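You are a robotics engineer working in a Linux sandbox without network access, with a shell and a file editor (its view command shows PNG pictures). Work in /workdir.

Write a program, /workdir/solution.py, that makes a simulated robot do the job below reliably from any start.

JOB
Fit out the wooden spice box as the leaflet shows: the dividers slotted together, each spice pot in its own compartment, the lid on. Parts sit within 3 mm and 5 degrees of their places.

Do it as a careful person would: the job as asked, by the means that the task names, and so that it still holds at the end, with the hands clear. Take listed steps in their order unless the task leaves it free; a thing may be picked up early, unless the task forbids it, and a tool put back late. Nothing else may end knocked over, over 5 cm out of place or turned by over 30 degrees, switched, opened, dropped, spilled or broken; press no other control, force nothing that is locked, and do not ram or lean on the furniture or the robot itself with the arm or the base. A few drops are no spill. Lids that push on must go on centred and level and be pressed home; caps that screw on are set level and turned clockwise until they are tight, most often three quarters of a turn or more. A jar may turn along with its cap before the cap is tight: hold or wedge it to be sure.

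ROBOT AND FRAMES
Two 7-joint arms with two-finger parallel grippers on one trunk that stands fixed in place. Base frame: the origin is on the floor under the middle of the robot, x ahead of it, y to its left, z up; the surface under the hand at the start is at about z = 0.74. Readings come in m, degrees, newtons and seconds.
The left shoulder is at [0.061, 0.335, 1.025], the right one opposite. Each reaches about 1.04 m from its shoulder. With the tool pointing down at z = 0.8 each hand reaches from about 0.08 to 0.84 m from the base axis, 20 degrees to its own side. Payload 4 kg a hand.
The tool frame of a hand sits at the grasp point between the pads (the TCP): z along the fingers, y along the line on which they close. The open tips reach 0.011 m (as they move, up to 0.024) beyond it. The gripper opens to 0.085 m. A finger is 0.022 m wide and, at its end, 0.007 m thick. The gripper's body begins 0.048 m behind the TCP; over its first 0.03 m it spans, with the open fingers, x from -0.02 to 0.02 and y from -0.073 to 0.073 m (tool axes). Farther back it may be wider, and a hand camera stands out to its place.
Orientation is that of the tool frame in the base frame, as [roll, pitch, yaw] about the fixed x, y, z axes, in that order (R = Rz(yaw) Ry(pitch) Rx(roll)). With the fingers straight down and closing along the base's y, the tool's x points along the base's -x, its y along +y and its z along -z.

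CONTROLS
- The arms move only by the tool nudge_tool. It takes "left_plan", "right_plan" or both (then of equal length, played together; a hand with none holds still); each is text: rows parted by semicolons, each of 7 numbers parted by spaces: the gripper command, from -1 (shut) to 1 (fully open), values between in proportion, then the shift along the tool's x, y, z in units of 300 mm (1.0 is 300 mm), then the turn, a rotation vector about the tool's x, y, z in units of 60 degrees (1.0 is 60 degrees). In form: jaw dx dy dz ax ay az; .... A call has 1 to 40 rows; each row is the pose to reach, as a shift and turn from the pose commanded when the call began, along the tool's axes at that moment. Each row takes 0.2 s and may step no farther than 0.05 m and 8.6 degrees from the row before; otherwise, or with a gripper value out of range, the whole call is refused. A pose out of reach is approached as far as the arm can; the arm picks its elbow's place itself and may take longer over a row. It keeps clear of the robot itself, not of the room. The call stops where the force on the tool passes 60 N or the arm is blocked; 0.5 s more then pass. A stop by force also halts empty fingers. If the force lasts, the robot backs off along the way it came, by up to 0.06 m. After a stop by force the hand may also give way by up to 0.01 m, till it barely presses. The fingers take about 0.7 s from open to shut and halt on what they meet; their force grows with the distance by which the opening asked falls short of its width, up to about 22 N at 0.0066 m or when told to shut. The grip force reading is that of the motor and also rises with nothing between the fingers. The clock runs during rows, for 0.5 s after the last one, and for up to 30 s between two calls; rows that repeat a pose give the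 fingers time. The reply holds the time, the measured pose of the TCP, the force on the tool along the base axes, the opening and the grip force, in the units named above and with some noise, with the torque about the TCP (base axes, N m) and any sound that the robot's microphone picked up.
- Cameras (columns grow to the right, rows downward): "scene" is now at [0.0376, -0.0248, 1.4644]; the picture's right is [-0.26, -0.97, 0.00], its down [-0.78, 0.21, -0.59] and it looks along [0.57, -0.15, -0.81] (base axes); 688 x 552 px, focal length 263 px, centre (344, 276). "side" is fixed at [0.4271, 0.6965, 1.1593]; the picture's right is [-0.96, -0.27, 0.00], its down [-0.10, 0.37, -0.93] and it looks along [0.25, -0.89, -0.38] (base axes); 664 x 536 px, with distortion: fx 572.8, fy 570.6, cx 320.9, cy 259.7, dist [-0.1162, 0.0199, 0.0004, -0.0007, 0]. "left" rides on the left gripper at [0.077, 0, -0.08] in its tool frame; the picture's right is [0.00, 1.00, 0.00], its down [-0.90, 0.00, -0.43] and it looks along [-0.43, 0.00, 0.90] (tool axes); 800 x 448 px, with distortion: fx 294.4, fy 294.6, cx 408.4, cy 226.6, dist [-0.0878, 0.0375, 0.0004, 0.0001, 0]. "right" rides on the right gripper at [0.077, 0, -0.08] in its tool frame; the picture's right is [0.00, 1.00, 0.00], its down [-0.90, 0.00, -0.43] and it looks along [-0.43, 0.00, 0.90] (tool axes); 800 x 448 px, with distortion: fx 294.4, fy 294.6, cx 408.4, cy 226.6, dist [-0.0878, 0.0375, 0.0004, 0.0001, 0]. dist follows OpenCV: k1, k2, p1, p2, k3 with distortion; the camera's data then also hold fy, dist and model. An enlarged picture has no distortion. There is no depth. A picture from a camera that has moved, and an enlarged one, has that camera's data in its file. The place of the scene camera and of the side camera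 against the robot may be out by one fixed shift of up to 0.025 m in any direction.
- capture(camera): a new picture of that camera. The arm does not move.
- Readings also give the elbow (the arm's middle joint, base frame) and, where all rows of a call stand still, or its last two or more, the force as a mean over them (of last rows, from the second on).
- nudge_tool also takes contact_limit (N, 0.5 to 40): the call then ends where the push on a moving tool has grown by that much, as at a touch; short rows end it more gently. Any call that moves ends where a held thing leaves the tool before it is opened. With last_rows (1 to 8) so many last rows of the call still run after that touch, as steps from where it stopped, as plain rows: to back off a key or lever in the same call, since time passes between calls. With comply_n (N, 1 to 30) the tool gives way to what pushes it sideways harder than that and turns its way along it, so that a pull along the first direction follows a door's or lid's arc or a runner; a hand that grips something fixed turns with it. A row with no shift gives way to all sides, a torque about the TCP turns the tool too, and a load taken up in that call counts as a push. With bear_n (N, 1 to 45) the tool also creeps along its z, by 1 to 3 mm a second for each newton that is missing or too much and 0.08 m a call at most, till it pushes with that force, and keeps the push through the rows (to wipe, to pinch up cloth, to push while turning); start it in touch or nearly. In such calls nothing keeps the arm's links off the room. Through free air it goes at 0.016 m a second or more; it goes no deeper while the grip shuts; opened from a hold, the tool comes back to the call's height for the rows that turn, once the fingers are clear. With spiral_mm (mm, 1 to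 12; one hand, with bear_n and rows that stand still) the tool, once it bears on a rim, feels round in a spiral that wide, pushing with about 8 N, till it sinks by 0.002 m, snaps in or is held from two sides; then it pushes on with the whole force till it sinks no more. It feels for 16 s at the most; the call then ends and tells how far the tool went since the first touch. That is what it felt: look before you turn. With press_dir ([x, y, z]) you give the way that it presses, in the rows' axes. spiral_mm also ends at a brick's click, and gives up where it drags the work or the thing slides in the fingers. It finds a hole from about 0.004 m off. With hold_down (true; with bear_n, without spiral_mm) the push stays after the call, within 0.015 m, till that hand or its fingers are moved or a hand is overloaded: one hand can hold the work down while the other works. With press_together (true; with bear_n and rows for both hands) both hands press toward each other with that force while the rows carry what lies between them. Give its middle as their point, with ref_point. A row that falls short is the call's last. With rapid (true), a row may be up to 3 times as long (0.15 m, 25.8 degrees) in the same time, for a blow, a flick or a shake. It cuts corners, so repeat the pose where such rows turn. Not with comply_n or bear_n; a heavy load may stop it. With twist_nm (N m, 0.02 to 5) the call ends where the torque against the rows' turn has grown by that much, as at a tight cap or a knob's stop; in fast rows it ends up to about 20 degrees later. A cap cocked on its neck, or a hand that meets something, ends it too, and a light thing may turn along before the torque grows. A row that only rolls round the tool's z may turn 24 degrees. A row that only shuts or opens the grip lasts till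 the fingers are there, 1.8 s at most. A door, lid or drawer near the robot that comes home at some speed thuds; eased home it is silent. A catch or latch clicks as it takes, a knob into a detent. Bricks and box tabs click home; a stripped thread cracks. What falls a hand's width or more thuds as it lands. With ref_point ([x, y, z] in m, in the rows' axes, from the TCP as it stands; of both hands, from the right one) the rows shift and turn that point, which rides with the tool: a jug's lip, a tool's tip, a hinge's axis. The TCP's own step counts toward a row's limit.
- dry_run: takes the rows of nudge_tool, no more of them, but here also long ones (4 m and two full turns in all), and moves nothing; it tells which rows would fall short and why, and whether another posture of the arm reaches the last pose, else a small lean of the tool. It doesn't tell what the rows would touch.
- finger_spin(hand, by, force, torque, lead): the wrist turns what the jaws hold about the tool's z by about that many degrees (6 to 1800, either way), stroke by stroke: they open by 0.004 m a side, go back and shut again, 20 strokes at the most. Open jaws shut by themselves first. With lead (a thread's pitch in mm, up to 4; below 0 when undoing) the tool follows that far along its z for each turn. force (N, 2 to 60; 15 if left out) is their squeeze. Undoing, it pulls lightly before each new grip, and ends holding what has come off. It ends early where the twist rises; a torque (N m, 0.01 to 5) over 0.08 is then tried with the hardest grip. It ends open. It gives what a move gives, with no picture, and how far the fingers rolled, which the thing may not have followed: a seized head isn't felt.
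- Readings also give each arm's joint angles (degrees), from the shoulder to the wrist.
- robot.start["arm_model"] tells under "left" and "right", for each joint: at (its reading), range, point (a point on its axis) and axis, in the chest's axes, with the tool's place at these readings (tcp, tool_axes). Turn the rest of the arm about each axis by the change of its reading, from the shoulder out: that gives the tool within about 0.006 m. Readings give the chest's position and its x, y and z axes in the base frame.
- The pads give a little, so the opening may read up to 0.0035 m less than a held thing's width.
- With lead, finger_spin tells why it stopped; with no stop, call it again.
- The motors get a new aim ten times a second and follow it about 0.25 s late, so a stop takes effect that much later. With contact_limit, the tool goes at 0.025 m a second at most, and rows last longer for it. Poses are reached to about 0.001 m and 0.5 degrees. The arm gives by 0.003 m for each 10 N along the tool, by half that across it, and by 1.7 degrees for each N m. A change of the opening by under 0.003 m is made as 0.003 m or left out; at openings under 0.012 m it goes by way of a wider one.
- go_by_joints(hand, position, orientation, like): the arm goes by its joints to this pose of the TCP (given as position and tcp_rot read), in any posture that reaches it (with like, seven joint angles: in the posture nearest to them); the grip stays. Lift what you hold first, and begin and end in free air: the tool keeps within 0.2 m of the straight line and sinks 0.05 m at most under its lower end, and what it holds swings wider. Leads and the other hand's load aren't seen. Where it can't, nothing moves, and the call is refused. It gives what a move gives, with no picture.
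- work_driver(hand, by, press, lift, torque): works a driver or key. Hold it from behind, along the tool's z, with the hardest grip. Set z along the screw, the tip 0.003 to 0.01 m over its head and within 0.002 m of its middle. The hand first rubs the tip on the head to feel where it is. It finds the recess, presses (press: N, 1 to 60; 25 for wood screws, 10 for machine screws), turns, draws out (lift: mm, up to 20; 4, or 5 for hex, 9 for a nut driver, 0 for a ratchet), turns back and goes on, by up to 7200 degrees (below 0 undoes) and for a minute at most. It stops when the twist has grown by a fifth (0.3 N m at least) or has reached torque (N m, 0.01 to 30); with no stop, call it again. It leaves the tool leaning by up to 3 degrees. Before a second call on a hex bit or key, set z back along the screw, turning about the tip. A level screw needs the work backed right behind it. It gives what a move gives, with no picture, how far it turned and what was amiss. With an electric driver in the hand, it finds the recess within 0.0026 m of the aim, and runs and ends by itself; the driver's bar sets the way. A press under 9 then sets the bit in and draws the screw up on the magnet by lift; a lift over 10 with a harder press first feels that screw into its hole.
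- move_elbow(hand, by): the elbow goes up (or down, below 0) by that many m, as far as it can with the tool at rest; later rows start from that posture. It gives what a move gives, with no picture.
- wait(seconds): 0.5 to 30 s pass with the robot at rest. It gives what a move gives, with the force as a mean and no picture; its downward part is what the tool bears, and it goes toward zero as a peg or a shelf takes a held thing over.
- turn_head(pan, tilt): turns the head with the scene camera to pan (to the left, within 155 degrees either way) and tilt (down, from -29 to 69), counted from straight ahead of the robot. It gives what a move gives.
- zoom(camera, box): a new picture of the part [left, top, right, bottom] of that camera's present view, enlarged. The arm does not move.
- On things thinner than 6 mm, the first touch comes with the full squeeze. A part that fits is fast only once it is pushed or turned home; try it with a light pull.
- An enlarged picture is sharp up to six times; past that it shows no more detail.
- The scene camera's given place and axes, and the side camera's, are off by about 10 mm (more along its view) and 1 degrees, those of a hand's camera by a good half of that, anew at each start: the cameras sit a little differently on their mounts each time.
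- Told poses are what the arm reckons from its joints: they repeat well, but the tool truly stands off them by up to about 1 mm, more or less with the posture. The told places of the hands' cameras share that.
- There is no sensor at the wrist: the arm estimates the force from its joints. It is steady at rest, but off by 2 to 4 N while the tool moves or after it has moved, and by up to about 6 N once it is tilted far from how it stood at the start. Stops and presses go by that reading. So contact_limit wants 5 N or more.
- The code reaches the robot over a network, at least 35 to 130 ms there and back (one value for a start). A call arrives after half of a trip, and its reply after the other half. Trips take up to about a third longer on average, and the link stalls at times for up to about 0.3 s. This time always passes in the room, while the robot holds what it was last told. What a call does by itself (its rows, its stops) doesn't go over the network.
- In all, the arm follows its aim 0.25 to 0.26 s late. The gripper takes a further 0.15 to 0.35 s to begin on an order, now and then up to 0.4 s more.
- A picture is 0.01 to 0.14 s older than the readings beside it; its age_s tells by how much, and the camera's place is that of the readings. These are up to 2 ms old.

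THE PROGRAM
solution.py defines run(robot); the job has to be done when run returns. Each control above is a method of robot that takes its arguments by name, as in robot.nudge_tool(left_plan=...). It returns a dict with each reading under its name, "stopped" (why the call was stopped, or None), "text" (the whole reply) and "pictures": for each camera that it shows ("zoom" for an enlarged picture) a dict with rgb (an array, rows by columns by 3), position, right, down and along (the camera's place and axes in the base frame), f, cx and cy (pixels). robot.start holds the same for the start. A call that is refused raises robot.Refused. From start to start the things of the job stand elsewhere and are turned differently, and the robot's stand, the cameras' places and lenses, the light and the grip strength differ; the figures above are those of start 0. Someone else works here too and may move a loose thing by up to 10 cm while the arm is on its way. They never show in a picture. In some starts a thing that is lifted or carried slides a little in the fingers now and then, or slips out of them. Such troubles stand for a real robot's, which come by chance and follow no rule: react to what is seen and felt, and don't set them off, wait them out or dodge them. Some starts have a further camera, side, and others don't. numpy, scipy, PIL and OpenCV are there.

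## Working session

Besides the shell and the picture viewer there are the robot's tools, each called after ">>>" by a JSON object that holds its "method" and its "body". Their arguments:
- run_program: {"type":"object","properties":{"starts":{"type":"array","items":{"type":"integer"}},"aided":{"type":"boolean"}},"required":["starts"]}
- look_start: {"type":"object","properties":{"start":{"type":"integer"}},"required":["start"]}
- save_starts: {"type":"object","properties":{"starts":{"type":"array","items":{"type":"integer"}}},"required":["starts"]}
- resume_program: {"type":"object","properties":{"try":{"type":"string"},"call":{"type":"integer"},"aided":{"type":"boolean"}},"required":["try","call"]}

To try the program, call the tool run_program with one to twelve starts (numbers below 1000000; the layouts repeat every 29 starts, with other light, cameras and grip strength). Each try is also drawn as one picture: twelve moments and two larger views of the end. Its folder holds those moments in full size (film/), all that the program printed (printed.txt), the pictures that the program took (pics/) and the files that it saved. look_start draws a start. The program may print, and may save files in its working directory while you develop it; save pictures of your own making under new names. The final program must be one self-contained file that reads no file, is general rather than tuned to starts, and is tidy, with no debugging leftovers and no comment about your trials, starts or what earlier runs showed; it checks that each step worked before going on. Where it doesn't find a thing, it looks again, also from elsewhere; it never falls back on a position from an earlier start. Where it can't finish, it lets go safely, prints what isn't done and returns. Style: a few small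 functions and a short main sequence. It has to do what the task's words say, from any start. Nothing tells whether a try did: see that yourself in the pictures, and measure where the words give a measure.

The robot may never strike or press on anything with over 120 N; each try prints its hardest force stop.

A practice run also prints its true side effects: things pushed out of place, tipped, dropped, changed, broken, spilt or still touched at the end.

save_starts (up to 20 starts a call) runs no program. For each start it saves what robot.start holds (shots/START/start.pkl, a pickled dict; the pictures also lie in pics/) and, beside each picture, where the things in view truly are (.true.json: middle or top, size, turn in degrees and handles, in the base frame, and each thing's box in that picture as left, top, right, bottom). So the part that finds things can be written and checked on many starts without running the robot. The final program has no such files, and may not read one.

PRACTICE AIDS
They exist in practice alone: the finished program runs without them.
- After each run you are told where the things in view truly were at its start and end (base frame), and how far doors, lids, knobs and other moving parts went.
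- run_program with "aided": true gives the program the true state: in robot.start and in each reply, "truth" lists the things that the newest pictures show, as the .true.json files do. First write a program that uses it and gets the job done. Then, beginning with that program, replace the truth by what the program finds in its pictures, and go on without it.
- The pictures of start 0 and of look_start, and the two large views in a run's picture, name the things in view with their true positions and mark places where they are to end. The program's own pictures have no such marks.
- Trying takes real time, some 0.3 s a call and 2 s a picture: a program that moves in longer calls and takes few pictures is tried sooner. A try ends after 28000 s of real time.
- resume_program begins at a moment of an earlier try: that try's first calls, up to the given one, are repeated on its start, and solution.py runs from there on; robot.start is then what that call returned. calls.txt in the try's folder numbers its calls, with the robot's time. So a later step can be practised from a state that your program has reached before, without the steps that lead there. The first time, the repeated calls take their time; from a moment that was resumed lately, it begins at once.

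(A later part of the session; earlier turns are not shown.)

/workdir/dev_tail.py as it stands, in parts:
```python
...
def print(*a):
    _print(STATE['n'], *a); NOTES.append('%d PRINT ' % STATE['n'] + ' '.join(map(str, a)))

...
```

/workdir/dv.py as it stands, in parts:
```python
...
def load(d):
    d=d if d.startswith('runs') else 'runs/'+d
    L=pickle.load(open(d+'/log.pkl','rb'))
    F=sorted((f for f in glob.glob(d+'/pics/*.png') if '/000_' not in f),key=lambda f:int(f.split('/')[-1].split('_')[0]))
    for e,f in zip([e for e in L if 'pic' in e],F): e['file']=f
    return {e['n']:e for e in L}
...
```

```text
226 coriander: it is not where it should be
238 coriander: it is not to be seen
293 coriander: the fingers can't get at it
305 coriander: it is not to be seen
349 coriander: the fingers can't get at it
361 coriander: it is not to be seen
409 coriander: it is not to be seen
454 coriander: the right arm stopped: stopped in row 5 (right hand): the arm was blocked; the commanded pose is now the measured one
455 coriander: the right arm stopped: stopped in row 7 (right hand): the arm was blocked (upper arm on something outside); the commanded pose is now the measured one
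464 coriander: the right arm stopped: stopped in row 3 (right hand): the arm was blocked (upper arm on something outside); the commanded pose is now the measured one
465 coriander: the right arm stopped: stopped in row 3 (right hand): the arm was blocked (upper arm on something outside); the commanded pose is now the measured one
466 coriander: the right arm stopped: stopped in row 4 (right hand): the arm was blocked (upper arm on something outside); the commanded pose is now the measured one
467 coriander: the right arm stopped: stopped in row 3 (right hand): the arm was blocked (upper arm on something outside); the commanded pose is now the measured one
467 Not finished: the coriander is not in its place. Still to go in: coriander, cardamom, salt, mustard, cumin, rock salt, mace, lid.
468 the right arm stopped: stopped in row 3 (right hand): the arm was blocked (upper arm on something outside); the commanded pose is now the measured one
calls 468 robot s 760.6 real s 1271

start 26: the program ran to its end; ended at 598 s after 429 calls; force stops 0; side effects: none; picture: runs/023_start26/film.png
truly, at the start (base frame, m): spice box middle [0.707, 0.035, 0.774], turned 1.0 degrees; slotted divider middle [0.507, 0.265, 0.77], turned -77.0 degrees; slotted divider middle [0.54, 0.273, 0.77], turned -77.0 degrees; slotted divider middle [0.573, 0.28, 0.77], turned -77.0 degrees; slotted divider middle [0.606, 0.288, 0.77], turned -77.0 degrees; turmeric pot middle [0.522, -0.076, 0.765], turned -28.0 degrees; chilli pot middle [0.805, -0.237, 0.765], turned 15.0 degrees; coriander pot middle [0.77, -0.16, 0.765], turned 89.0 degrees; cardamom pot middle [0.705, -0.372, 0.765], turned 72.0 degrees; salt pot middle [0.41, -0.124, 0.765], turned -29.0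 degrees; mustard pot middle [0.506, 0.082, 0.765], turned 128.0 degrees; cumin pot middle [0.681, -0.223, 0.765], turned -70.0 degrees; rock salt pot middle [0.478, -0.271, 0.765], turned -28.0 degrees; mace pot middle [0.598, -0.308, 0.765], turned 82.0 degrees; glazed lid middle [0.877, 0.282, 0.758], turned 173.0 degrees; divider rest middle [0.556, 0.277, 0.752], turned -77.0 degrees
truly, at the end (base frame, m): spice box middle [0.707, 0.035, 0.774], turned 1.0 degrees; slotted divider middle [0.707, 0.001, 0.768], turned 2.0 degrees; slotted divider middle [0.74, 0.036, 0.768], turned -88.0 degrees; slotted divider middle [0.706, 0.068, 0.768], turned 1.0 degrees; slotted divider middle [0.674, 0.034, 0.768], turned -88.0 degrees; turmeric pot middle [0.772, 0.103, 0.774], turned -17.0 degrees; chilli pot middle [0.774, 0.037, 0.774], turned 27.0 degrees; coriander pot middle [0.775, -0.029, 0.774], turned 97.0 degrees; cardamom pot middle [0.706, 0.101, 0.774], turned 99.0 degrees; salt pot middle [0.707, 0.036, 0.774], turned -12.0 degrees; mustard pot middle [0.662, -0.338, 0.765], turned -39.0 degrees; cumin pot middle [0.681, -0.223, 0.765], turned -70.0 degrees; rock salt pot middle [0.478, -0.271, 0.765], turned -28.0 degrees; mace pot middle [0.598, -0.308, 0.765], turned 82.0 degrees; glazed lid middle [0.877, 0.282, 0.758], turned 173.0 degrees; divider rest middle [0.556, 0.277, 0.752], turned -77.0 degrees
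125 divider with its slots down: it slid in the fingers
347 mustard: injected drop
349 mustard: it is not where it should be
361 mustard: it is not to be seen
410 mustard: the right arm stopped: stopped in row 3 (right hand): the arm was blocked; the commanded pose is now the measured one
411 mustard: the right arm stopped: stopped in row 2 (right hand): the arm was blocked; the commanded pose is now the measured one
412 mustard: the right arm stopped: stopped in row 2 (right hand): the arm was blocked; the commanded pose is now the measured one
413 mustard: the right arm stopped: stopped in row 2 (right hand): the arm was blocked; the commanded pose is now the measured one
414 mustard: the right arm stopped: stopped in row 2 (right hand): the arm was blocked (upper arm on something outside); the commanded pose is now the measured one
415 mustard: the right arm stopped: stopped in row 3 (right hand): the arm was blocked; the commanded pose is now the measured one
416 mustard: the right arm stopped: stopped in row 2 (right hand): the arm was blocked; the commanded pose is now the measured one
417 mustard: the right arm stopped: stopped in row 2 (right hand): the arm was blocked; the commanded pose is now the measured one
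418 mustard: the right arm stopped: stopped in row 3 (right hand): the arm was blocked (upper arm on something outside); the commanded pose is now the measured one
427 mustard: the right arm stopped: stopped in row 3 (right hand): the arm was blocked (upper arm on something outside); the commanded pose is now the measured one
428 mustard: the right arm stopped: stopped in row 3 (right hand): the arm was blocked (upper arm on something outside); the commanded pose is now the measured one
428 Not finished: the mustard is not in its place. Still to go in: mustard, cumin, rock salt, mace, lid.
429 the right arm stopped: stopped in row 3 (right hand): the arm was blocked (upper arm on something outside); the commanded pose is now the measured one
calls 429 robot s 598.3 real s 1078

start 27: the program ran to its end; ended at 417 s after 296 calls; force stops 0; side effects: none; picture: runs/023_start27/film.png
truly, at the start (base frame, m): spice box middle [0.59, 0.02, 0.774], turned -90.0 degrees; slotted divider middle [0.409, 0.299, 0.77], turned -103.0 degrees; slotted divider middle [0.442, 0.291, 0.77], turned -103.0 degrees; slotted divider middle [0.475, 0.283, 0.77], turned -103.0 degrees; slotted divider middle [0.508, 0.275, 0.77], turned -103.0 degrees; turmeric pot middle [0.528, -0.148, 0.765], turned 70.0 degrees; chilli pot middle [0.743, -0.114, 0.765], turned 6.0 degrees; coriander pot middle [0.395, -0.085, 0.765], turned 97.0 degrees; cardamom pot middle [0.647, -0.32, 0.765], turned 1.0 degrees; salt pot middle [0.403, -0.241, 0.765], turned 81.0 degrees; mustard pot middle [0.56, -0.273, 0.765], turned -130.0 degrees; cumin pot middle [0.691, -0.426, 0.765], turned 96.0 degrees; rock salt pot middle [0.703, -0.206, 0.765], turned -9.0 degrees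; mace pot middle [0.602, -0.421, 0.765], turned -46.0 degrees; glazed lid middle [0.825, 0.327, 0.758], turned -98.0 degrees; divider rest middle [0.459, 0.287, 0.752], turned -103.0 degrees
truly, at the end (base frame, m): spice box middle [0.59, 0.02, 0.774], turned -90.0 degrees; slotted divider middle [0.59, 0.053, 0.768], turned 0.0 degrees; slotted divider middle [0.557, 0.02, 0.768], turned -90.0 degrees; slotted divider middle [0.591, -0.013, 0.768], turned 0.0 degrees; slotted divider middle [0.623, 0.02, 0.768], turned -90.0 degrees; turmeric pot middle [0.753, -0.353, 0.766], turned -20.0 degrees; chilli pot middle [0.743, -0.114, 0.765], turned 6.0 degrees; coriander pot middle [0.395, -0.085, 0.765], turned 97.0 degrees; cardamom pot middle [0.647, -0.32, 0.765], turned 1.0 degrees; salt pot middle [0.403, -0.241, 0.765], turned 81.0 degrees; mustard pot middle [0.56, -0.273, 0.765], turned -130.0 degrees; cumin pot middle [0.691, -0.426, 0.765], turned 96.0 degrees; rock salt pot middle [0.703, -0.206, 0.765], turned -9.0 degrees; mace pot middle [0.602, -0.421, 0.765], turned -46.0 degrees; glazed lid middle [0.825, 0.327, 0.758], turned -98.0 degrees; divider rest middle [0.458, 0.287, 0.752], turned -103.0 degrees
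186 turmeric: injected drop
188 turmeric: it is not where it should be
212 turmeric: injected drop
214 turmeric: it is not where it should be
278 turmeric: the right arm stopped: stopped in row 4 (right hand): the arm was blocked (upper arm on something outside); the commanded pose is now the measured one
279 turmeric: the right arm stopped: stopped in row 5 (right hand): the arm was blocked (upper arm on something outside); the commanded pose is now the measured one
280 turmeric: the right arm stopped: stopped in row 4 (right hand): the arm was blocked (upper arm on something outside); the commanded pose is now the measured one
281 turmeric: the right arm stopped: stopped in row 2 (right hand): the arm was blocked (upper arm on something outside); the commanded pose is now the measured one
282 turmeric: the right arm stopped: stopped in row 3 (right hand): the arm was blocked (upper arm on something outside); the commanded pose is now the measured one
283 turmeric: the right arm stopped: stopped in row 3 (right hand): the arm was blocked (upper arm on something outside); the commanded pose is now the measured one
292 turmeric: the right arm stopped: stopped in row 3 (right hand): the arm was blocked (upper arm on something outside); the commanded pose is now the measured one
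293 turmeric: the right arm stopped: stopped in row 3 (right hand): the arm was blocked (upper arm on something outside); the commanded pose is now the measured one
294 turmeric: the right arm stopped: stopped in row 4 (right hand): the arm was blocked (upper arm on something outside); the commanded pose is now the measured one
295 turmeric: the right arm stopped: stopped in row 3 (right hand): the arm was blocked (upper arm on something outside); the commanded pose is now the measured one
295 Not finished: the turmeric is not in its place. Still to go in: turmeric, chilli, coriander, cardamom, salt, mustard, cumin, rock salt, mace, lid.
296 the right arm stopped: stopped in row 3 (right hand): the arm was blocked (upper arm on something outside); the commanded pose is now the measured one
calls 296 robot s 416.6 real s 802

start 28: the program ran to its end; ended at 785 s after 528 calls; force stops 0; side effects: none; picture: runs/023_start28/film.png
truly, at the start (base frame, m): spice box middle [0.607, -0.005, 0.774], turned 91.0 degrees; slotted divider middle [0.466, 0.256, 0.77], turned -78.0 degrees; slotted divider middle [0.499, 0.263, 0.77], turned -78.0 degrees; slotted divider middle [0.533, 0.271, 0.77], turned -78.0 degrees; slotted divider middle [0.566, 0.278, 0.77], turned -78.0 degrees; turmeric pot middle [0.606, -0.269, 0.765], turned 3.0 degrees; chilli pot middle [0.814, -0.385, 0.765], turned -56.0 degrees; coriander pot middle [0.384, -0.083, 0.765], turned -71.0 degrees; cardamom pot middle [0.348, -0.191, 0.765], turned 132.0 degrees; salt pot middle [0.433, -0.386, 0.765], turned -28.0 degrees; mustard pot middle [0.537, -0.192, 0.765], turned -107.0 degrees; cumin pot middle [0.718, -0.275, 0.765], turned 97.0 degrees; rock salt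 pot middle [0.55, -0.448, 0.765], turned -172.0 degrees; mace pot middle [0.507, -0.275, 0.765], turned -158.0 degrees; glazed lid middle [0.762, 0.25, 0.758], turned 13.0 degrees; divider rest middle [0.516, 0.267, 0.752], turned -78.0 degrees
truly, at the end (base frame, m): spice box middle [0.607, -0.005, 0.774], turned 91.0 degrees; slotted divider middle [0.608, -0.038, 0.768], turned 1.0 degrees; slotted divider middle [0.641, -0.004, 0.768], turned -89.0 degrees; slotted divider middle [0.607, 0.028, 0.768], turned 1.0 degrees; slotted divider middle [0.574, -0.005, 0.768], turned -89.0 degrees; turmeric pot middle [0.674, 0.061, 0.774], turned 26.0 degrees; chilli pot middle [0.674, -0.005, 0.774], turned -36.0 degrees; coriander pot middle [0.675, -0.07, 0.774], turned -66.0 degrees; cardamom pot middle [0.608, 0.061, 0.774], turned 178.0 degrees; salt pot middle [0.608, -0.006, 0.774], turned 17.0 degrees; mustard pot middle [0.608, -0.071, 0.774], turned -101.0 degrees; cumin pot middle [0.541, 0.06, 0.774], turned 118.0 degrees; rock salt pot middle [0.542, -0.006, 0.774], turned -131.0 degrees; mace pot middle [0.542, -0.072, 0.774], turned -148.0 degrees; glazed lid middle [0.608, -0.005, 0.82], turned 0.0 degrees; green mould lid middle [0.5, 0.44, 0.75], turned -90.0 degrees
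179 turmeric: injected drop
181 turmeric: it is not where it should be
207 turmeric: injected drop
209 turmeric: it is not where it should be
344 salt: it has moved
527 The spice box is fitted out.
calls 528 robot s 784.9 real s 1335

start 4: the program ran to its end; ended at 812 s after 496 calls; force stops 0; side effects: none; picture: runs/023_start4/film.png
truly, at the start (base frame, m): spice box middle [0.532, -0.001, 0.774], turned -92.0 degrees; slotted divider middle [0.573, 0.249, 0.77], turned -83.0 degrees; slotted divider middle [0.606, 0.253, 0.77], turned -83.0 degrees; slotted divider middle [0.64, 0.257, 0.77], turned -83.0 degrees; slotted divider middle [0.674, 0.262, 0.77], turned -83.0 degrees; turmeric pot middle [0.602, -0.277, 0.765], turned 106.0 degrees; chilli pot middle [0.748, -0.173, 0.765], turned 132.0 degrees; coriander pot middle [0.747, -0.089, 0.765], turned 173.0 degrees; cardamom pot middle [0.757, -0.391, 0.765], turned 96.0 degrees; salt pot middle [0.454, -0.286, 0.765], turned 173.0 degrees; mustard pot middle [0.648, -0.193, 0.765], turned -119.0 degrees; cumin pot middle [0.739, -0.275, 0.765], turned 164.0 degrees; rock salt pot middle [0.628, -0.439, 0.765], turned -88.0 degrees; mace pot middle [0.43, -0.415, 0.765], turned -136.0 degrees; glazed lid middle [0.866, 0.216, 0.758], turned -87.0 degrees; divider rest middle [0.623, 0.255, 0.752], turned -83.0 degrees
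truly, at the end (base frame, m): spice box middle [0.533, -0.002, 0.774], turned -92.0 degrees; slotted divider middle [0.532, -0.034, 0.768], turned -2.0 degrees; slotted divider middle [0.566, -0.003, 0.768], turned -92.0 degrees; slotted divider middle [0.534, 0.032, 0.768], turned -1.0 degrees; slotted divider middle [0.5, 0.0, 0.768], turned -92.0 degrees; turmeric pot middle [0.595, -0.07, 0.775], turned 104.0 degrees; chilli pot middle [0.748, -0.173, 0.765], turned 132.0 degrees; coriander pot middle [0.747, -0.089, 0.765], turned 173.0 degrees; cardamom pot middle [0.757, -0.391, 0.765], turned 96.0 degrees; salt pot middle [0.454, -0.286, 0.765], turned 173.0 degrees; mustard pot middle [0.648, -0.193, 0.765], turned -119.0 degrees; cumin pot middle [0.739, -0.275, 0.765], turned 164.0 degrees; rock salt pot middle [0.628, -0.439, 0.765], turned -88.0 degrees; mace pot middle [0.43, -0.415, 0.765], turned -136.0 degrees; glazed lid middle [0.866, 0.216, 0.758], turned -87.0 degrees; green mould lid middle [0.55, 0.44, 0.75], turned -90.0 degrees
183 turmeric: injected drop
185 turmeric: it is not where it should be
217 turmeric: injected drop
219 turmeric: it is not where it should be
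259 turmeric: the fingers can't get at it
271 turmeric: it is not to be seen
314 turmeric: the fingers can't get at it
326 turmeric: it is not to be seen
369 turmeric: the fingers can't get at it
381 turmeric: it is not to be seen
424 turmeric: the fingers can't get at it
436 turmeric: it is not to be seen
482 turmeric: the fingers can't get at it
494 turmeric: it is not to be seen
494 Not finished: the turmeric is not in its place. Still to go in: turmeric, chilli, coriander, cardamom, salt, mustard, cumin, rock salt, mace, lid.
calls 496 robot s 812.1 real s 1282

start 7: the program ran to its end; ended at 400 s after 283 calls; force stops 0; side effects: none; picture: runs/023_start7/film.png
truly, at the start (base frame, m): spice box middle [0.593, 0.02, 0.774], turned -89.0 degrees; slotted divider middle [0.485, 0.245, 0.77], turned -73.0 degrees; slotted divider middle [0.518, 0.255, 0.77], turned -73.0 degrees; slotted divider middle [0.55, 0.265, 0.77], turned -73.0 degrees; slotted divider middle [0.583, 0.275, 0.77], turned -73.0 degrees; turmeric pot middle [0.494, -0.182, 0.765], turned 70.0 degrees; chilli pot middle [0.726, -0.14, 0.765], turned -82.0 degrees; coriander pot middle [0.376, -0.151, 0.765], turned 126.0 degrees; cardamom pot middle [0.589, -0.347, 0.765], turned 25.0 degrees; salt pot middle [0.363, -0.32, 0.765], turned -68.0 degrees; mustard pot middle [0.694, -0.289, 0.765], turned 147.0 degrees; cumin pot middle [0.607, -0.224, 0.765], turned 159.0 degrees; rock salt pot middle [0.376, -0.236, 0.765], turned -98.0 degrees; mace pot middle [0.415, -0.038, 0.765], turned 51.0 degrees; glazed lid middle [0.803, 0.314, 0.758], turned 6.0 degrees; divider rest middle [0.534, 0.26, 0.752], turned -73.0 degrees
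truly, at the end (base frame, m): spice box middle [0.594, 0.02, 0.774], turned -89.0 degrees; slotted divider middle [0.594, -0.013, 0.768], turned 1.0 degrees; slotted divider middle [0.626, 0.02, 0.768], turned -89.0 degrees; slotted divider middle [0.593, 0.053, 0.768], turned 1.0 degrees; slotted divider middle [0.56, 0.019, 0.768], turned -89.0 degrees; turmeric pot middle [0.659, 0.087, 0.774], turned 77.0 degrees; chilli pot middle [0.701, -0.183, 0.765], turned 77.0 degrees; coriander pot middle [0.376, -0.151, 0.765], turned 126.0 degrees; cardamom pot middle [0.589, -0.347, 0.765], turned 25.0 degrees; salt pot middle [0.363, -0.32, 0.765], turned -68.0 degrees; mustard pot middle [0.694, -0.289, 0.765], turned 147.0 degrees; cumin pot middle [0.607, -0.224, 0.765], turned 159.0 degrees; rock salt pot middle [0.376, -0.236, 0.765], turned -98.0 degrees; mace pot middle [0.415, -0.038, 0.765], turned 51.0 degrees; glazed lid middle [0.803, 0.314, 0.758], turned 6.0 degrees; divider rest middle [0.533, 0.26, 0.752], turned -73.0 degrees
207 chilli: injected drop
209 chilli: it is not where it should be
223 chilli: it is not where it should be
264 chilli: the right arm stopped: stopped in row 3 (right hand): the arm was blocked (upper arm on something outside); the commanded pose is now the measured one
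265 chilli: the right arm stopped: stopped in row 4 (right hand): the arm was blocked (upper arm on something outside); the commanded pose is now the measured one
266 chilli: the right arm stopped: stopped in row 3 (right hand): the arm was blocked (upper arm on something outside); the commanded pose is now the measured one
267 chilli: the right arm stopped: stopped in row 3 (right hand): the arm was blocked (upper arm on something outside); the commanded pose is now the measured one
268 chilli: the right arm stopped: stopped in row 3 (right hand): the arm was blocked (upper arm on something outside); the commanded pose is now the measured one
269 chilli: the right arm stopped: stopped in row 3 (right hand): the arm was blocked (upper arm on something outside); the commanded pose is now the measured one
278 chilli: the right arm stopped: stopped in row 3 (right hand): the arm was blocked (upper arm on something outside); the commanded pose is now the measured one
279 chilli: the right arm stopped: stopped in row 3 (right hand): the arm was blocked (upper arm on something outside); the commanded pose is now the measured one
280 chilli: the right arm stopped: stopped in row 3 (right hand): the arm was blocked (upper arm on something outside); the commanded pose is now the measured one
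281 chilli: the right arm stopped: stopped in row 3 (right hand): the arm was blocked (upper arm on something outside); the commanded pose is now the measured one
282 chilli: the right arm stopped: stopped in row 3 (right hand): the arm was blocked (upper arm on something outside); the commanded pose is now the measured one
282 Not finished: the chilli is not in its place. Still to go in: chilli, coriander, cardamom, salt, mustard, cumin, rock salt, mace, lid.
283 the right arm stopped: stopped in row 2 (right hand): the arm was blocked (upper arm on something outside); the commanded pose is now the measured one
calls 283 robot s 399.9 real s 790

start 8: the program ran to its end; ended at 547 s after 363 calls; force stops 0; side effects: none; picture: runs/023_start8/film.png
truly, at the start (base frame, m): spice box middle [0.656, 0.022, 0.774], turned -92.0 degrees; slotted divider middle [0.537, 0.315, 0.77], turned -84.0 degrees; slotted divider middle [0.57, 0.318, 0.77], turned -84.0 degrees; slotted divider middle [0.604, 0.322, 0.77], turned -84.0 degrees; slotted divider middle [0.638, 0.325, 0.77], turned -84.0 degrees; turmeric pot middle [0.406, -0.098, 0.765], turned 159.0 degrees; chilli pot middle [0.915, -0.322, 0.765], turned -93.0 degrees; coriander pot middle [0.474, 0.067, 0.765], turned -59.0 degrees; cardamom pot middle [0.727, -0.332, 0.765], turned -1.0 degrees; salt pot middle [0.633, -0.333, 0.765], turned -125.0 degrees; mustard pot middle [0.634, -0.138, 0.765], turned -73.0 degrees; cumin pot middle [0.745, -0.156, 0.765], turned -154.0 degrees; rock salt pot middle [0.75, -0.242, 0.765], turned 111.0 degrees; mace pot middle [0.469, -0.234, 0.765], turned -118.0 degrees; glazed lid middle [0.822, 0.306, 0.758], turned -87.0 degrees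; divider rest middle [0.587, 0.32, 0.752], turned -84.0 degrees
truly, at the end (base frame, m): spice box middle [0.656, 0.022, 0.774], turned -92.0 degrees; slotted divider middle [0.655, -0.01, 0.768], turned -2.0 degrees; slotted divider middle [0.689, 0.021, 0.768], turned -92.0 degrees; slotted divider middle [0.657, 0.056, 0.768], turned -2.0 degrees; slotted divider middle [0.623, 0.023, 0.768], turned -92.0 degrees; turmeric pot middle [0.724, 0.086, 0.774], turned 168.0 degrees; chilli pot middle [0.655, -0.239, 0.766], turned -73.0 degrees; coriander pot middle [0.474, 0.067, 0.765], turned -59.0 degrees; cardamom pot middle [0.727, -0.332, 0.765], turned -1.0 degrees; salt pot middle [0.633, -0.333, 0.765], turned -125.0 degrees; mustard pot middle [0.634, -0.138, 0.765], turned -73.0 degrees; cumin pot middle [0.745, -0.156, 0.765], turned -154.0 degrees; rock salt pot middle [0.75, -0.242, 0.765], turned 111.0 degrees; mace pot middle [0.469, -0.234, 0.765], turned -118.0 degrees; glazed lid middle [0.822, 0.306, 0.758], turned -87.0 degrees; divider rest middle [0.587, 0.32, 0.752], turned -84.0 degrees
214 chilli: injected drop
217 chilli: it is not where it should be
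230 chilli: it is not to be seen
266 chilli: it is not to be seen, upright or not
302 chilli: it is not to be seen, upright or not
346 chilli: the right arm stopped: stopped in row 4 (right hand): the arm was blocked (upper arm on something outside); the commanded pose is now the measured one
347 chilli: the right arm stopped: stopped in row 6 (right hand): the arm was blocked (upper arm on something outside); the commanded pose is now the measured one
348 chilli: the right arm stopped: stopped in row 3 (right hand): the arm was blocked (upper arm on something outside); the commanded pose is now the measured one
357 chilli: the right arm stopped: stopped in row 3 (right hand): the arm was blocked (upper arm on something outside); the commanded pose is now the measured one
358 chilli: the right arm stopped: stopped in row 3 (right hand): the arm was blocked (upper arm on something outside); the commanded pose is now the measured one
359 chilli: the right arm stopped: stopped in row 3 (right hand): the arm was blocked; the commanded pose is now the measured one
360 chilli: the right arm stopped: stopped in row 3 (right hand): the arm was blocked (upper arm on something outside); the commanded pose is now the measured one
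361 chilli: the right arm stopped: stopped in row 3 (right hand): the arm was blocked (upper arm on something outside); the commanded pose is now the measured one
362 chilli: the right arm stopped: stopped in row 2 (right hand): the arm was blocked (upper arm on something outside); the commanded pose is now the measured one
362 Not finished: the chilli is not in its place. Still to go in: chilli, coriander, cardamom, salt, mustard, cumin, rock salt, mace, lid.
363 the right arm stopped: stopped in row 2 (right hand): the arm was blocked (upper arm on something outside); the commanded pose is now the measured one
calls 363 robot s 547.2 real s 1053
```

```bash
cd /workdir && cat > t_j.py <<'EOF'
import pickle,sys,numpy as np
np.set_printoptions(suppress=True,linewidth=220)
d,a,b=sys.argv[1],int(sys.argv[2]),int(sys.argv[3])
for e in pickle.load(open('runs/'+d+'/log.pkl','rb')):
    if a<=e['n']<=b and e['call'] in('nudge_tool','go_by_joints'):
        r=e['rep']
        print(e['n'],e['call'][:5],'/'.join(e['tag'].split('/')[-4:-1])[:34].ljust(34),np.round(r['right_position'],3),np.round(r['right_tcp_rot']).astype(int),np.round(r['right_joint angles']).astype(int),np.round(r['right_elbow'],2),np.round(e['kw'].get('like',[])).astype(int),(r.get('stopped') or '')[30:70])
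EOF
python3 t_j.py 023_start14 1 3; python3 t_j.py 023_start14 300 346; echo; python3 t_j.py 023_start17 225 256; echo;  python3 t_j.py 023_start7 235 266; python3 - <<'EOF'
import pickle
s=pickle.load(open(sorted(__import__('glob').glob('/workdir/shots/*/start.pkl'))[0],'rb'))
for j in s['arm_model']['right']['joints'] if 'joints' in s['arm_model']['right'] else [s['arm_model']['right']]: print(j)
EOF
cat kin.py
```

```text
1 go_by run/prepare                        [ 0.488 -0.24   1.073] [180   0 180] [-24  27 -58  79  22  86 148] [ 0.23 -0.41  1.4 ] [ -2  20   0 100   0  55   2] 
2 go_by run/prepare                        [ 0.411 -0.299  1.072] [-180  -25  -10] [  2 -10 -10 116   9  51 -26] [-0.01 -0.34  1.44] [  6  20   0 100   0  55 -16] 
3 nudge candidates/travel/move             [ 0.41  -0.299  1.072] [180 -25 -10] [  2 -10 -10 116   9  51 -26] [-0.01 -0.34  1.44] [] 
300 nudge survey/travel/move                 [ 0.729 -0.296  1.02 ] [-180  -30  -20] [ 20  34  19  74   3  47 -28] [ 0.28 -0.25  1.37] [] 
302 nudge survey/travel/move                 [ 0.648 -0.022  1.02 ] [-180  -30   15] [ 35  30   6  78   6  43 -19] [ 0.24 -0.21  1.39] [] 
304 nudge survey/travel/move                 [ 0.41  -0.003  1.022] [180 -26  15] [ 60  11   8 105  20  45 -48] [ 0.11 -0.26  1.44] [] 
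306 nudge survey/travel/move                 [ 0.39  -0.178  1.021] [180 -26 -10] [ 55  -2  13 120  28  49 -68] [ 0.06 -0.35  1.44] [] 
308 nudge survey/travel/move                 [ 0.39  -0.335  1.022] [-180  -26  -30] [ 47 -10  26 126  32  50 -68] [ 0.02 -0.38  1.44] [] 
310 nudge survey/travel/move                 [ 0.551 -0.296  1.02 ] [180 -26 -25] [ 38  14  30 104  12  43 -42] [ 0.15 -0.27  1.43] [] 
312 nudge survey/travel/move                 [ 0.729 -0.296  1.02 ] [-180  -30  -20] [ 23  34  25  74  -2  47 -25] [ 0.28 -0.24  1.37] [] 
314 nudge find_fallen/travel/move            [0.617 0.093 0.94 ] [180 -28 -10] [ 60  49  28  61   2  56 -54] [ 0.23 -0.06  1.3 ] [] 
316 nudge find_fallen/travel/move            [ 0.619 -0.008  0.941] [-180  -28  -10] [ 55  40  27  79   3  44 -48] [ 0.22 -0.11  1.35] [] 
318 nudge find_fallen/travel/move            [0.559 0.044 0.94 ] [180 -28 -10] [ 65  40  30  81   6  46 -57] [ 0.18 -0.09  1.35] [] 
320 nudge find_fallen/travel/move            [0.668 0.042 0.94 ] [180 -28 -10] [ 52  49  26  60   2  54 -48] [ 0.26 -0.08  1.3 ] [] 
322 nudge park/travel/move                   [ 0.562 -0.298  1.072] [180 -25 -10] [ 30  10  26  96   2  50 -16] [ 0.13 -0.3   1.44] [] 
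323 go_by rescue/use/park                    [ 0.41  -0.299  1.072] [-180  -25  -10] [  4 -10  -8 116  10  51 -27] [-0.01 -0.34  1.44] [  6  20   0 100   0  55 -16] 
324 nudge grip_fallen/travel/move            [0.659 0.041 0.9  ] [180  -3  32] [ 28  64 -18  29  17  86  -4] [ 0.4  -0.16  1.21] [] 
325 go_by rescue/stand_up/grip_fallen        [0.659 0.068 0.9  ] [178  -2  90] [ 35  68  12  18 -11  92  58] [ 0.38 -0.11  1.18] [ 34  20   0 100   0  55  56] 
326 nudge stand_up/grip_fallen/move          [0.658 0.069 0.901] [178  -2  90] [ 35  68  12  18 -11  92  59] [ 0.38 -0.11  1.18] [] 
327 nudge grip_fallen/settle/move            [0.659 0.068 0.857] [178  -2  90] [ 36  68  12  26 -11  84  59] [ 0.38 -0.11  1.18] [] 
328 nudge grip_fallen/lower/move             [0.658 0.069 0.813] [178  -2  90] [ 36  69  11  31 -11  78  60] [ 0.38 -0.1   1.17] [] 
329 nudge grip_fallen/set_fingers/move       [0.658 0.069 0.813] [178  -2  90] [ 36  69  11  31 -11  78  59] [ 0.38 -0.1   1.17] [] 
330 nudge grip_fallen/travel/move            [0.658 0.068 0.9  ] [178  -2  90] [ 35  67  11  18 -10  92  58] [ 0.38 -0.11  1.19] [] 
331 nudge grip_fallen/travel/move            [0.659 0.069 0.9  ] [178  -2  90] [ 35  68  11  17 -10  92  58] [ 0.38 -0.11  1.18] [] 
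332 go_by rescue/stand_up/grip_fallen        [0.659 0.04  0.9  ] [180  -3  32] [ 35  63  17  29 -15  86   5] [ 0.37 -0.12  1.22] [ 32  20   0 100   0  55   0] 
333 nudge stand_up/travel/move               [ 0.633 -0.326  0.898] [-179  -50    0] [ -7  31 -10 126 -10 -27  11] [ 0.27 -0.36  1.39] [] 
334 nudge rescue/stand_up/move               [ 0.633 -0.326  0.842] [180 -50   0] [ -8  41 -12 128  -9 -39  12] [ 0.33 -0.37  1.34] [] 
335 nudge stand_up/lower/move                [ 0.634 -0.326  0.802] [180 -51   0] [ -7  48 -11 128  -8 -46  12] [ 0.37 -0.38  1.31] [] : the force on the tool changed by as mu
336 nudge stand_up/set_fingers/move          [ 0.634 -0.326  0.802] [180 -51   0] [ -7  48 -11 128  -8 -46  12] [ 0.37 -0.38  1.31] [] 
337 nudge rescue/stand_up/move               [ 0.634 -0.326  0.9  ] [180 -51   0] [ -7  31 -10 127 -11 -29  13] [ 0.28 -0.36  1.38] [] 
338 nudge survey/travel/move                 [ 0.649 -0.023  1.02 ] [180 -30  15] [ 54  34  40  78 -22  45   1] [ 0.21 -0.14  1.37] [] 
340 nudge survey/travel/move                 [ 0.41  -0.004  1.022] [-180  -26   15] [ 98  15  57 106  -1  42 -29] [ 0.05 -0.22  1.43] [] 
342 nudge survey/travel/move                 [ 0.391 -0.179  1.022] [180 -26 -10] [111  -8  63 121  37  54 -76] [ 0.09 -0.38  1.44] [] 
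344 nudge survey/travel/move                 [ 0.39  -0.263  1.022] [179 -27 -20] [ 97 -14  55 125  43  59 -84] [ 0.08 -0.43  1.43] []  the arm was blocked (upper arm on somet
345 nudge park/travel/move                   [ 0.545 -0.292  1.076] [178 -26 -10] [130 -19 102 100  41  60 -50] [ 0.15 -0.42  1.42] []  the arm was blocked (upper arm on somet
346 nudge park/travel/move                   [ 0.559 -0.296  1.078] [179 -26 -10] [130 -22 103  98  42  60 -48] [ 0.17 -0.44  1.42] [] 

226 nudge survey/travel/move                 [ 0.41  -0.004  1.021] [180 -26  15] [ 38  12 -18 104  28  47 -56] [ 0.13 -0.28  1.44] [] 
228 nudge survey/travel/move                 [ 0.39  -0.178  1.021] [180 -26 -10] [ 30  -2 -11 120  27  48 -67] [ 0.05 -0.34  1.44] [] 
230 nudge survey/travel/move                 [ 0.39  -0.335  1.021] [-180  -26  -30] [ 18  -8   2 125  25  47 -60] [ 0.01 -0.35  1.44] [] 
232 nudge survey/travel/move                 [ 0.551 -0.296  1.021] [-180  -26  -25] [ 16  13   3 102  21  46 -51] [ 0.15 -0.31  1.44] [] 
234 nudge survey/travel/move                 [ 0.729 -0.296  1.021] [180 -30 -20] [ 10  33   2  73  18  49 -38] [ 0.29 -0.29  1.38] [] 
236 nudge find_fallen/travel/move            [ 0.656 -0.278  0.941] [-180  -28  -10] [  9  29  -1  96  20  30 -35] [ 0.26 -0.3   1.39] [] 
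238 nudge find_fallen/travel/move            [ 0.656 -0.358  0.941] [-180  -28  -10] [ -4  28  -6  98  16  27 -22] [ 0.26 -0.35  1.4 ] [] 
240 nudge find_fallen/travel/move            [ 0.596 -0.328  0.941] [-180  -28  -10] [  2  22  -2 108  18  24 -29] [ 0.21 -0.33  1.42] [] 
242 nudge find_fallen/travel/move            [ 0.706 -0.328  0.941] [-180  -28  -10] [ -1  34  -6  87  18  33 -26] [ 0.29 -0.34  1.37] [] 
244 nudge grip_fallen/travel/move            [ 0.698 -0.325  0.9  ] [180   0   1] [ -5  53 -14  51  12  77  -6] [ 0.39 -0.36  1.28] [] 
245 go_by rescue/stand_up/grip_fallen        [ 0.68 -0.35  0.9 ] [-180    0 -125] [  10   50   28   58  -22   75 -110] [ 0.38 -0.28  1.29] [  -1   20    0  100    0   55 -123] 
246 nudge stand_up/grip_fallen/move          [ 0.68  -0.354  0.9  ] [ 180    0 -125] [   9   51   27   57  -22   76 -111] [ 0.39 -0.28  1.29] [] 
247 nudge grip_fallen/settle/move            [ 0.68  -0.354  0.828] [-180    0 -125] [   9   55   26   64  -23   66 -108] [ 0.4  -0.28  1.26] [] 
248 nudge grip_fallen/lower/move             [ 0.68  -0.355  0.783] [-180    0 -125] [   9   58   25   66  -25   61 -107] [ 0.41 -0.28  1.24] [] 
249 nudge grip_fallen/set_fingers/move       [ 0.68  -0.355  0.783] [-180    0 -125] [   9   58   25   66  -25   61 -107] [ 0.41 -0.28  1.24] [] 
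250 nudge grip_fallen/travel/move            [ 0.68  -0.354  0.9  ] [-180    0 -125] [   9   50   27   58  -22   76 -110] [ 0.38 -0.28  1.29] [] 
251 nudge grip_fallen/travel/move            [ 0.681 -0.35   0.9  ] [-180    0 -125] [  10   51   28   58  -21   76 -111] [ 0.38 -0.28  1.29] [] 
252 go_by rescue/stand_up/grip_fallen        [ 0.698 -0.325  0.9  ] [-180    0    1] [  6  52  15  52 -12  77   7] [ 0.39 -0.3   1.28] [  1  20   0 100   0  55   0] 
253 nudge stand_up/travel/move               [ 0.658 -0.298  0.938] [177 -50  13] [-20  30 -27 118 -17 -16  33] [ 0.25 -0.41  1.39] []  the arm was blocked (upper arm on somet
254 nudge stand_up/set_fingers/move          [ 0.654 -0.39   0.913] [173 -48   9] [-27  33 -23 120 -10 -19  29] [ 0.26 -0.44  1.38] []  the arm was blocked (upper arm on somet
255 nudge survey/travel/move                 [ 0.648 -0.414  0.903] [172 -47   7] [-26  33 -20 120 -12 -19  30] [ 0.26 -0.43  1.38] []  the arm was blocked (upper arm on somet
256 nudge survey/travel/move                 [ 0.652 -0.027  1.017] [180 -30  14] [ 53  34  38  78 -22  45   1] [ 0.21 -0.14  1.37] [] 

236 nudge find_fallen/travel/move            [0.621 0.008 0.94 ] [180 -28 -10] [ 55  41  26  76   5  46 -50] [ 0.22 -0.1   1.34] [] 
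238 nudge find_fallen/travel/move            [ 0.622 -0.091  0.94 ] [-180  -28  -10] [ 48  34  26  90   6  37 -43] [ 0.22 -0.16  1.37] [] 
240 nudge find_fallen/travel/move            [ 0.563 -0.041  0.941] [-180  -28  -10] [ 60  32  30  93   7  38 -51] [ 0.18 -0.13  1.38] [] 
242 nudge find_fallen/travel/move            [ 0.672 -0.041  0.941] [180 -28 -10] [ 47  42  25  73   2  45 -42] [ 0.26 -0.13  1.33] [] 
244 nudge grip_fallen/travel/move            [ 0.664 -0.043  0.9  ] [-180    0   26] [26 58  4 40 -4 83  2] [ 0.38 -0.18  1.25] [] 
245 go_by rescue/stand_up/grip_fallen        [ 0.636 -0.045  0.9  ] [ 180    0 -176] [ 14  57 -35  48  29  81 144] [ 0.4  -0.25  1.26] [ 27  20   0 100   0  55 157] 
246 nudge stand_up/grip_fallen/move          [ 0.636 -0.045  0.9  ] [ 180    0 -176] [ 14  57 -35  48  29  81 144] [ 0.4  -0.25  1.26] [] 
247 nudge grip_fallen/settle/move            [ 0.636 -0.046  0.858] [-180    0 -176] [ 14  59 -34  53  30  75 142] [ 0.41 -0.25  1.25] [] 
248 nudge grip_fallen/lower/move             [ 0.636 -0.046  0.813] [-180    0 -176] [ 14  62 -33  56  31  70 141] [ 0.42 -0.25  1.23] [] 
249 nudge grip_fallen/set_fingers/move       [ 0.636 -0.046  0.813] [-180    0 -176] [ 14  62 -33  56  31  70 141] [ 0.42 -0.25  1.23] [] 
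250 nudge grip_fallen/travel/move            [ 0.636 -0.045  0.9  ] [-180    0 -176] [ 14  57 -34  49  29  80 144] [ 0.4  -0.25  1.26] [] 
251 nudge grip_fallen/travel/move            [ 0.636 -0.045  0.9  ] [-180    0 -176] [ 14  57 -34  49  29  81 144] [ 0.4  -0.25  1.26] [] 
252 go_by rescue/stand_up/grip_fallen        [ 0.664 -0.043  0.9  ] [180   0  26] [ 33  58  25  40 -21  84   9] [ 0.36 -0.14  1.24] [ 26  20   0 100   0  55   0] 
253 nudge stand_up/travel/move               [ 0.689 -0.18   0.899] [180 -50   0] [ 32  37  16 111 -31 -16  10] [ 0.28 -0.2   1.36] [] 
254 nudge rescue/stand_up/move               [ 0.69  -0.179  0.844] [-180  -50    0] [ 28  44  10 112 -26 -25   5] [ 0.32 -0.2   1.33] [] 
255 nudge stand_up/lower/move                [ 0.691 -0.179  0.802] [-180  -50    0] [ 26  50   7 112 -24 -31   2] [ 0.35 -0.2   1.3 ] [] 
256 nudge stand_up/set_fingers/move          [ 0.69  -0.179  0.799] [-180  -50    0] [ 26  50   7 112 -24 -31   2] [ 0.35 -0.2   1.3 ] [] 
257 nudge rescue/stand_up/move               [ 0.69  -0.178  0.9  ] [-180  -50    0] [ 32  37  16 111 -30 -16   9] [ 0.28 -0.2   1.36] [] 
258 nudge survey/travel/move                 [ 0.648 -0.023  1.019] [180 -30  15] [ 56  35  44  79 -26  46   4] [ 0.2  -0.13  1.37] [] 
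260 nudge survey/travel/move                 [ 0.41  -0.003  1.022] [-180  -26   15] [101  16  61 106  -4  42 -26] [ 0.05 -0.21  1.43] [] 
262 nudge survey/travel/move                 [ 0.39  -0.178  1.022] [180 -26 -10] [120 -11  69 121  41  57 -81] [ 0.11 -0.39  1.44] [] 
264 nudge survey/travel/move                 [ 0.39  -0.234  1.021] [180 -26 -17] [111 -17  62 124  46  62 -88] [ 0.11 -0.44  1.43] []  the arm was blocked (upper arm on somet
265 nudge park/travel/move                   [ 0.453 -0.259  1.045] [177 -27 -14] [115 -16  77 116  45  59 -72] [ 0.12 -0.42  1.43] []  the arm was blocked (upper arm on somet
266 nudge park/travel/move                   [ 0.491 -0.274  1.056] [178 -27 -13] [121 -19  86 110  46  61 -65] [ 0.14 -0.43  1.42] []  the arm was blocked (upper arm on somet
{'at': [-52.29, 34.57, -90.95, 89.67, 34.55, 90.79, 141.82], 'range': [[-175.0, 175.0], [-126.0, 126.0], [-175.0, 175.0], [2.0, 145.0], [-175.0, 175.0], [-117.0, 117.0], [-175.0, 175.0]], 'point': [[0.06, -0.33, -0.1284], [0.0557, -0.3333, 0.0], [0.1237, -0.4316, 0.1732], [0.1934, -0.522, 0.3501], [0.3537, -0.3887, 0.3567], [0.4367, -0.3229, 0.3582], [0.4366, -0.3227, 0.1907]], 'axis': [[0.0, 0.0, 1.0], [0.7911, 0.6117, 0.0], [-0.347, 0.4488, -0.8235], [-0.5168, 0.6412, 0.5673], [-0.7846, -0.6198, -0.0142], [-0.6199, 0.7847, 0.0003], [-0.0002, -0.0005, 1.0]], 'slides': [False, False, False, False, False, False, False], 'tcp': [0.4366, -0.3226, 0.0487], 'tool_axes': [[-1.0, -0.0022, -0.0002], [-0.0022, 1.0, 0.0005], [0.0002, 0.0005, -1.0]]}
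import pickle,numpy as np,glob
from scipy.spatial.transform import Rotation as Rot
S=pickle.load(open('shots/0/start.pkl','rb'))
AM=S['arm_model']; CH=np.array([0,0,1.0247])
def fk(side,q):
    m=AM[side]; R=np.eye(3); t=np.zeros(3); P=[];A=[]
    for a,p,q0,qi in zip(m['axis'],m['point'],m['at'],q):
        a=np.array(a)/np.linalg.norm(a);p=np.array(p)
        P.append(R@p+t+CH);A.append(R@a)
        Ri=Rot.from_rotvec(a*np.radians(qi-q0)).as_matrix()
        t=R@(p-Ri@p)+t; R=R@Ri
    tcp=R@m['tcp']+t+CH; T=R@np.array(m['tool_axes']).T
    J=np.array([np.r_[np.cross(a,tcp-p),a] for a,p in zip(A,P)]).T
    return tcp,T,J,np.array(P)
if __name__=='__main__':
  for side in('left','right'):
    Q=[];N=[]
    for d in glob.glob('runs/007*'):
        L=pickle.load(open(d+'/log.pkl','rb'))
        for e in L[8:]:
            if e['tag']=='move' and e['side']==side and not e['rep']['stopped'] and 'leant' not in e['rep']['text']:
                q=np.array(e['rep'][side+'_joint angles']); tcp,T,J,P=fk(side,q)
                n=np.linalg.svd(J)[2][-1]; Q.append(np.radians(q));N.append(n)
    Q=np.array(Q);N=np.array(N)
    y=(N*Q).sum(1); q0,*_=np.linalg.lstsq(N,y,rcond=1e-3)
    print(side,len(Q),np.degrees(q0).round(0),np.degrees(np.std(y-N@q0)))
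    X=np.c_[N*Q,N][:,[0,1,2,4,5,6,7,8,9,11,12,13]]
    k=2; w=np.linalg.lstsq(np.delete(X,k,1),-X[:,k],rcond=1e-4)[0]; w=np.insert(w,k,1); print(w.round(2),np.degrees(np.std(X@w)))
```

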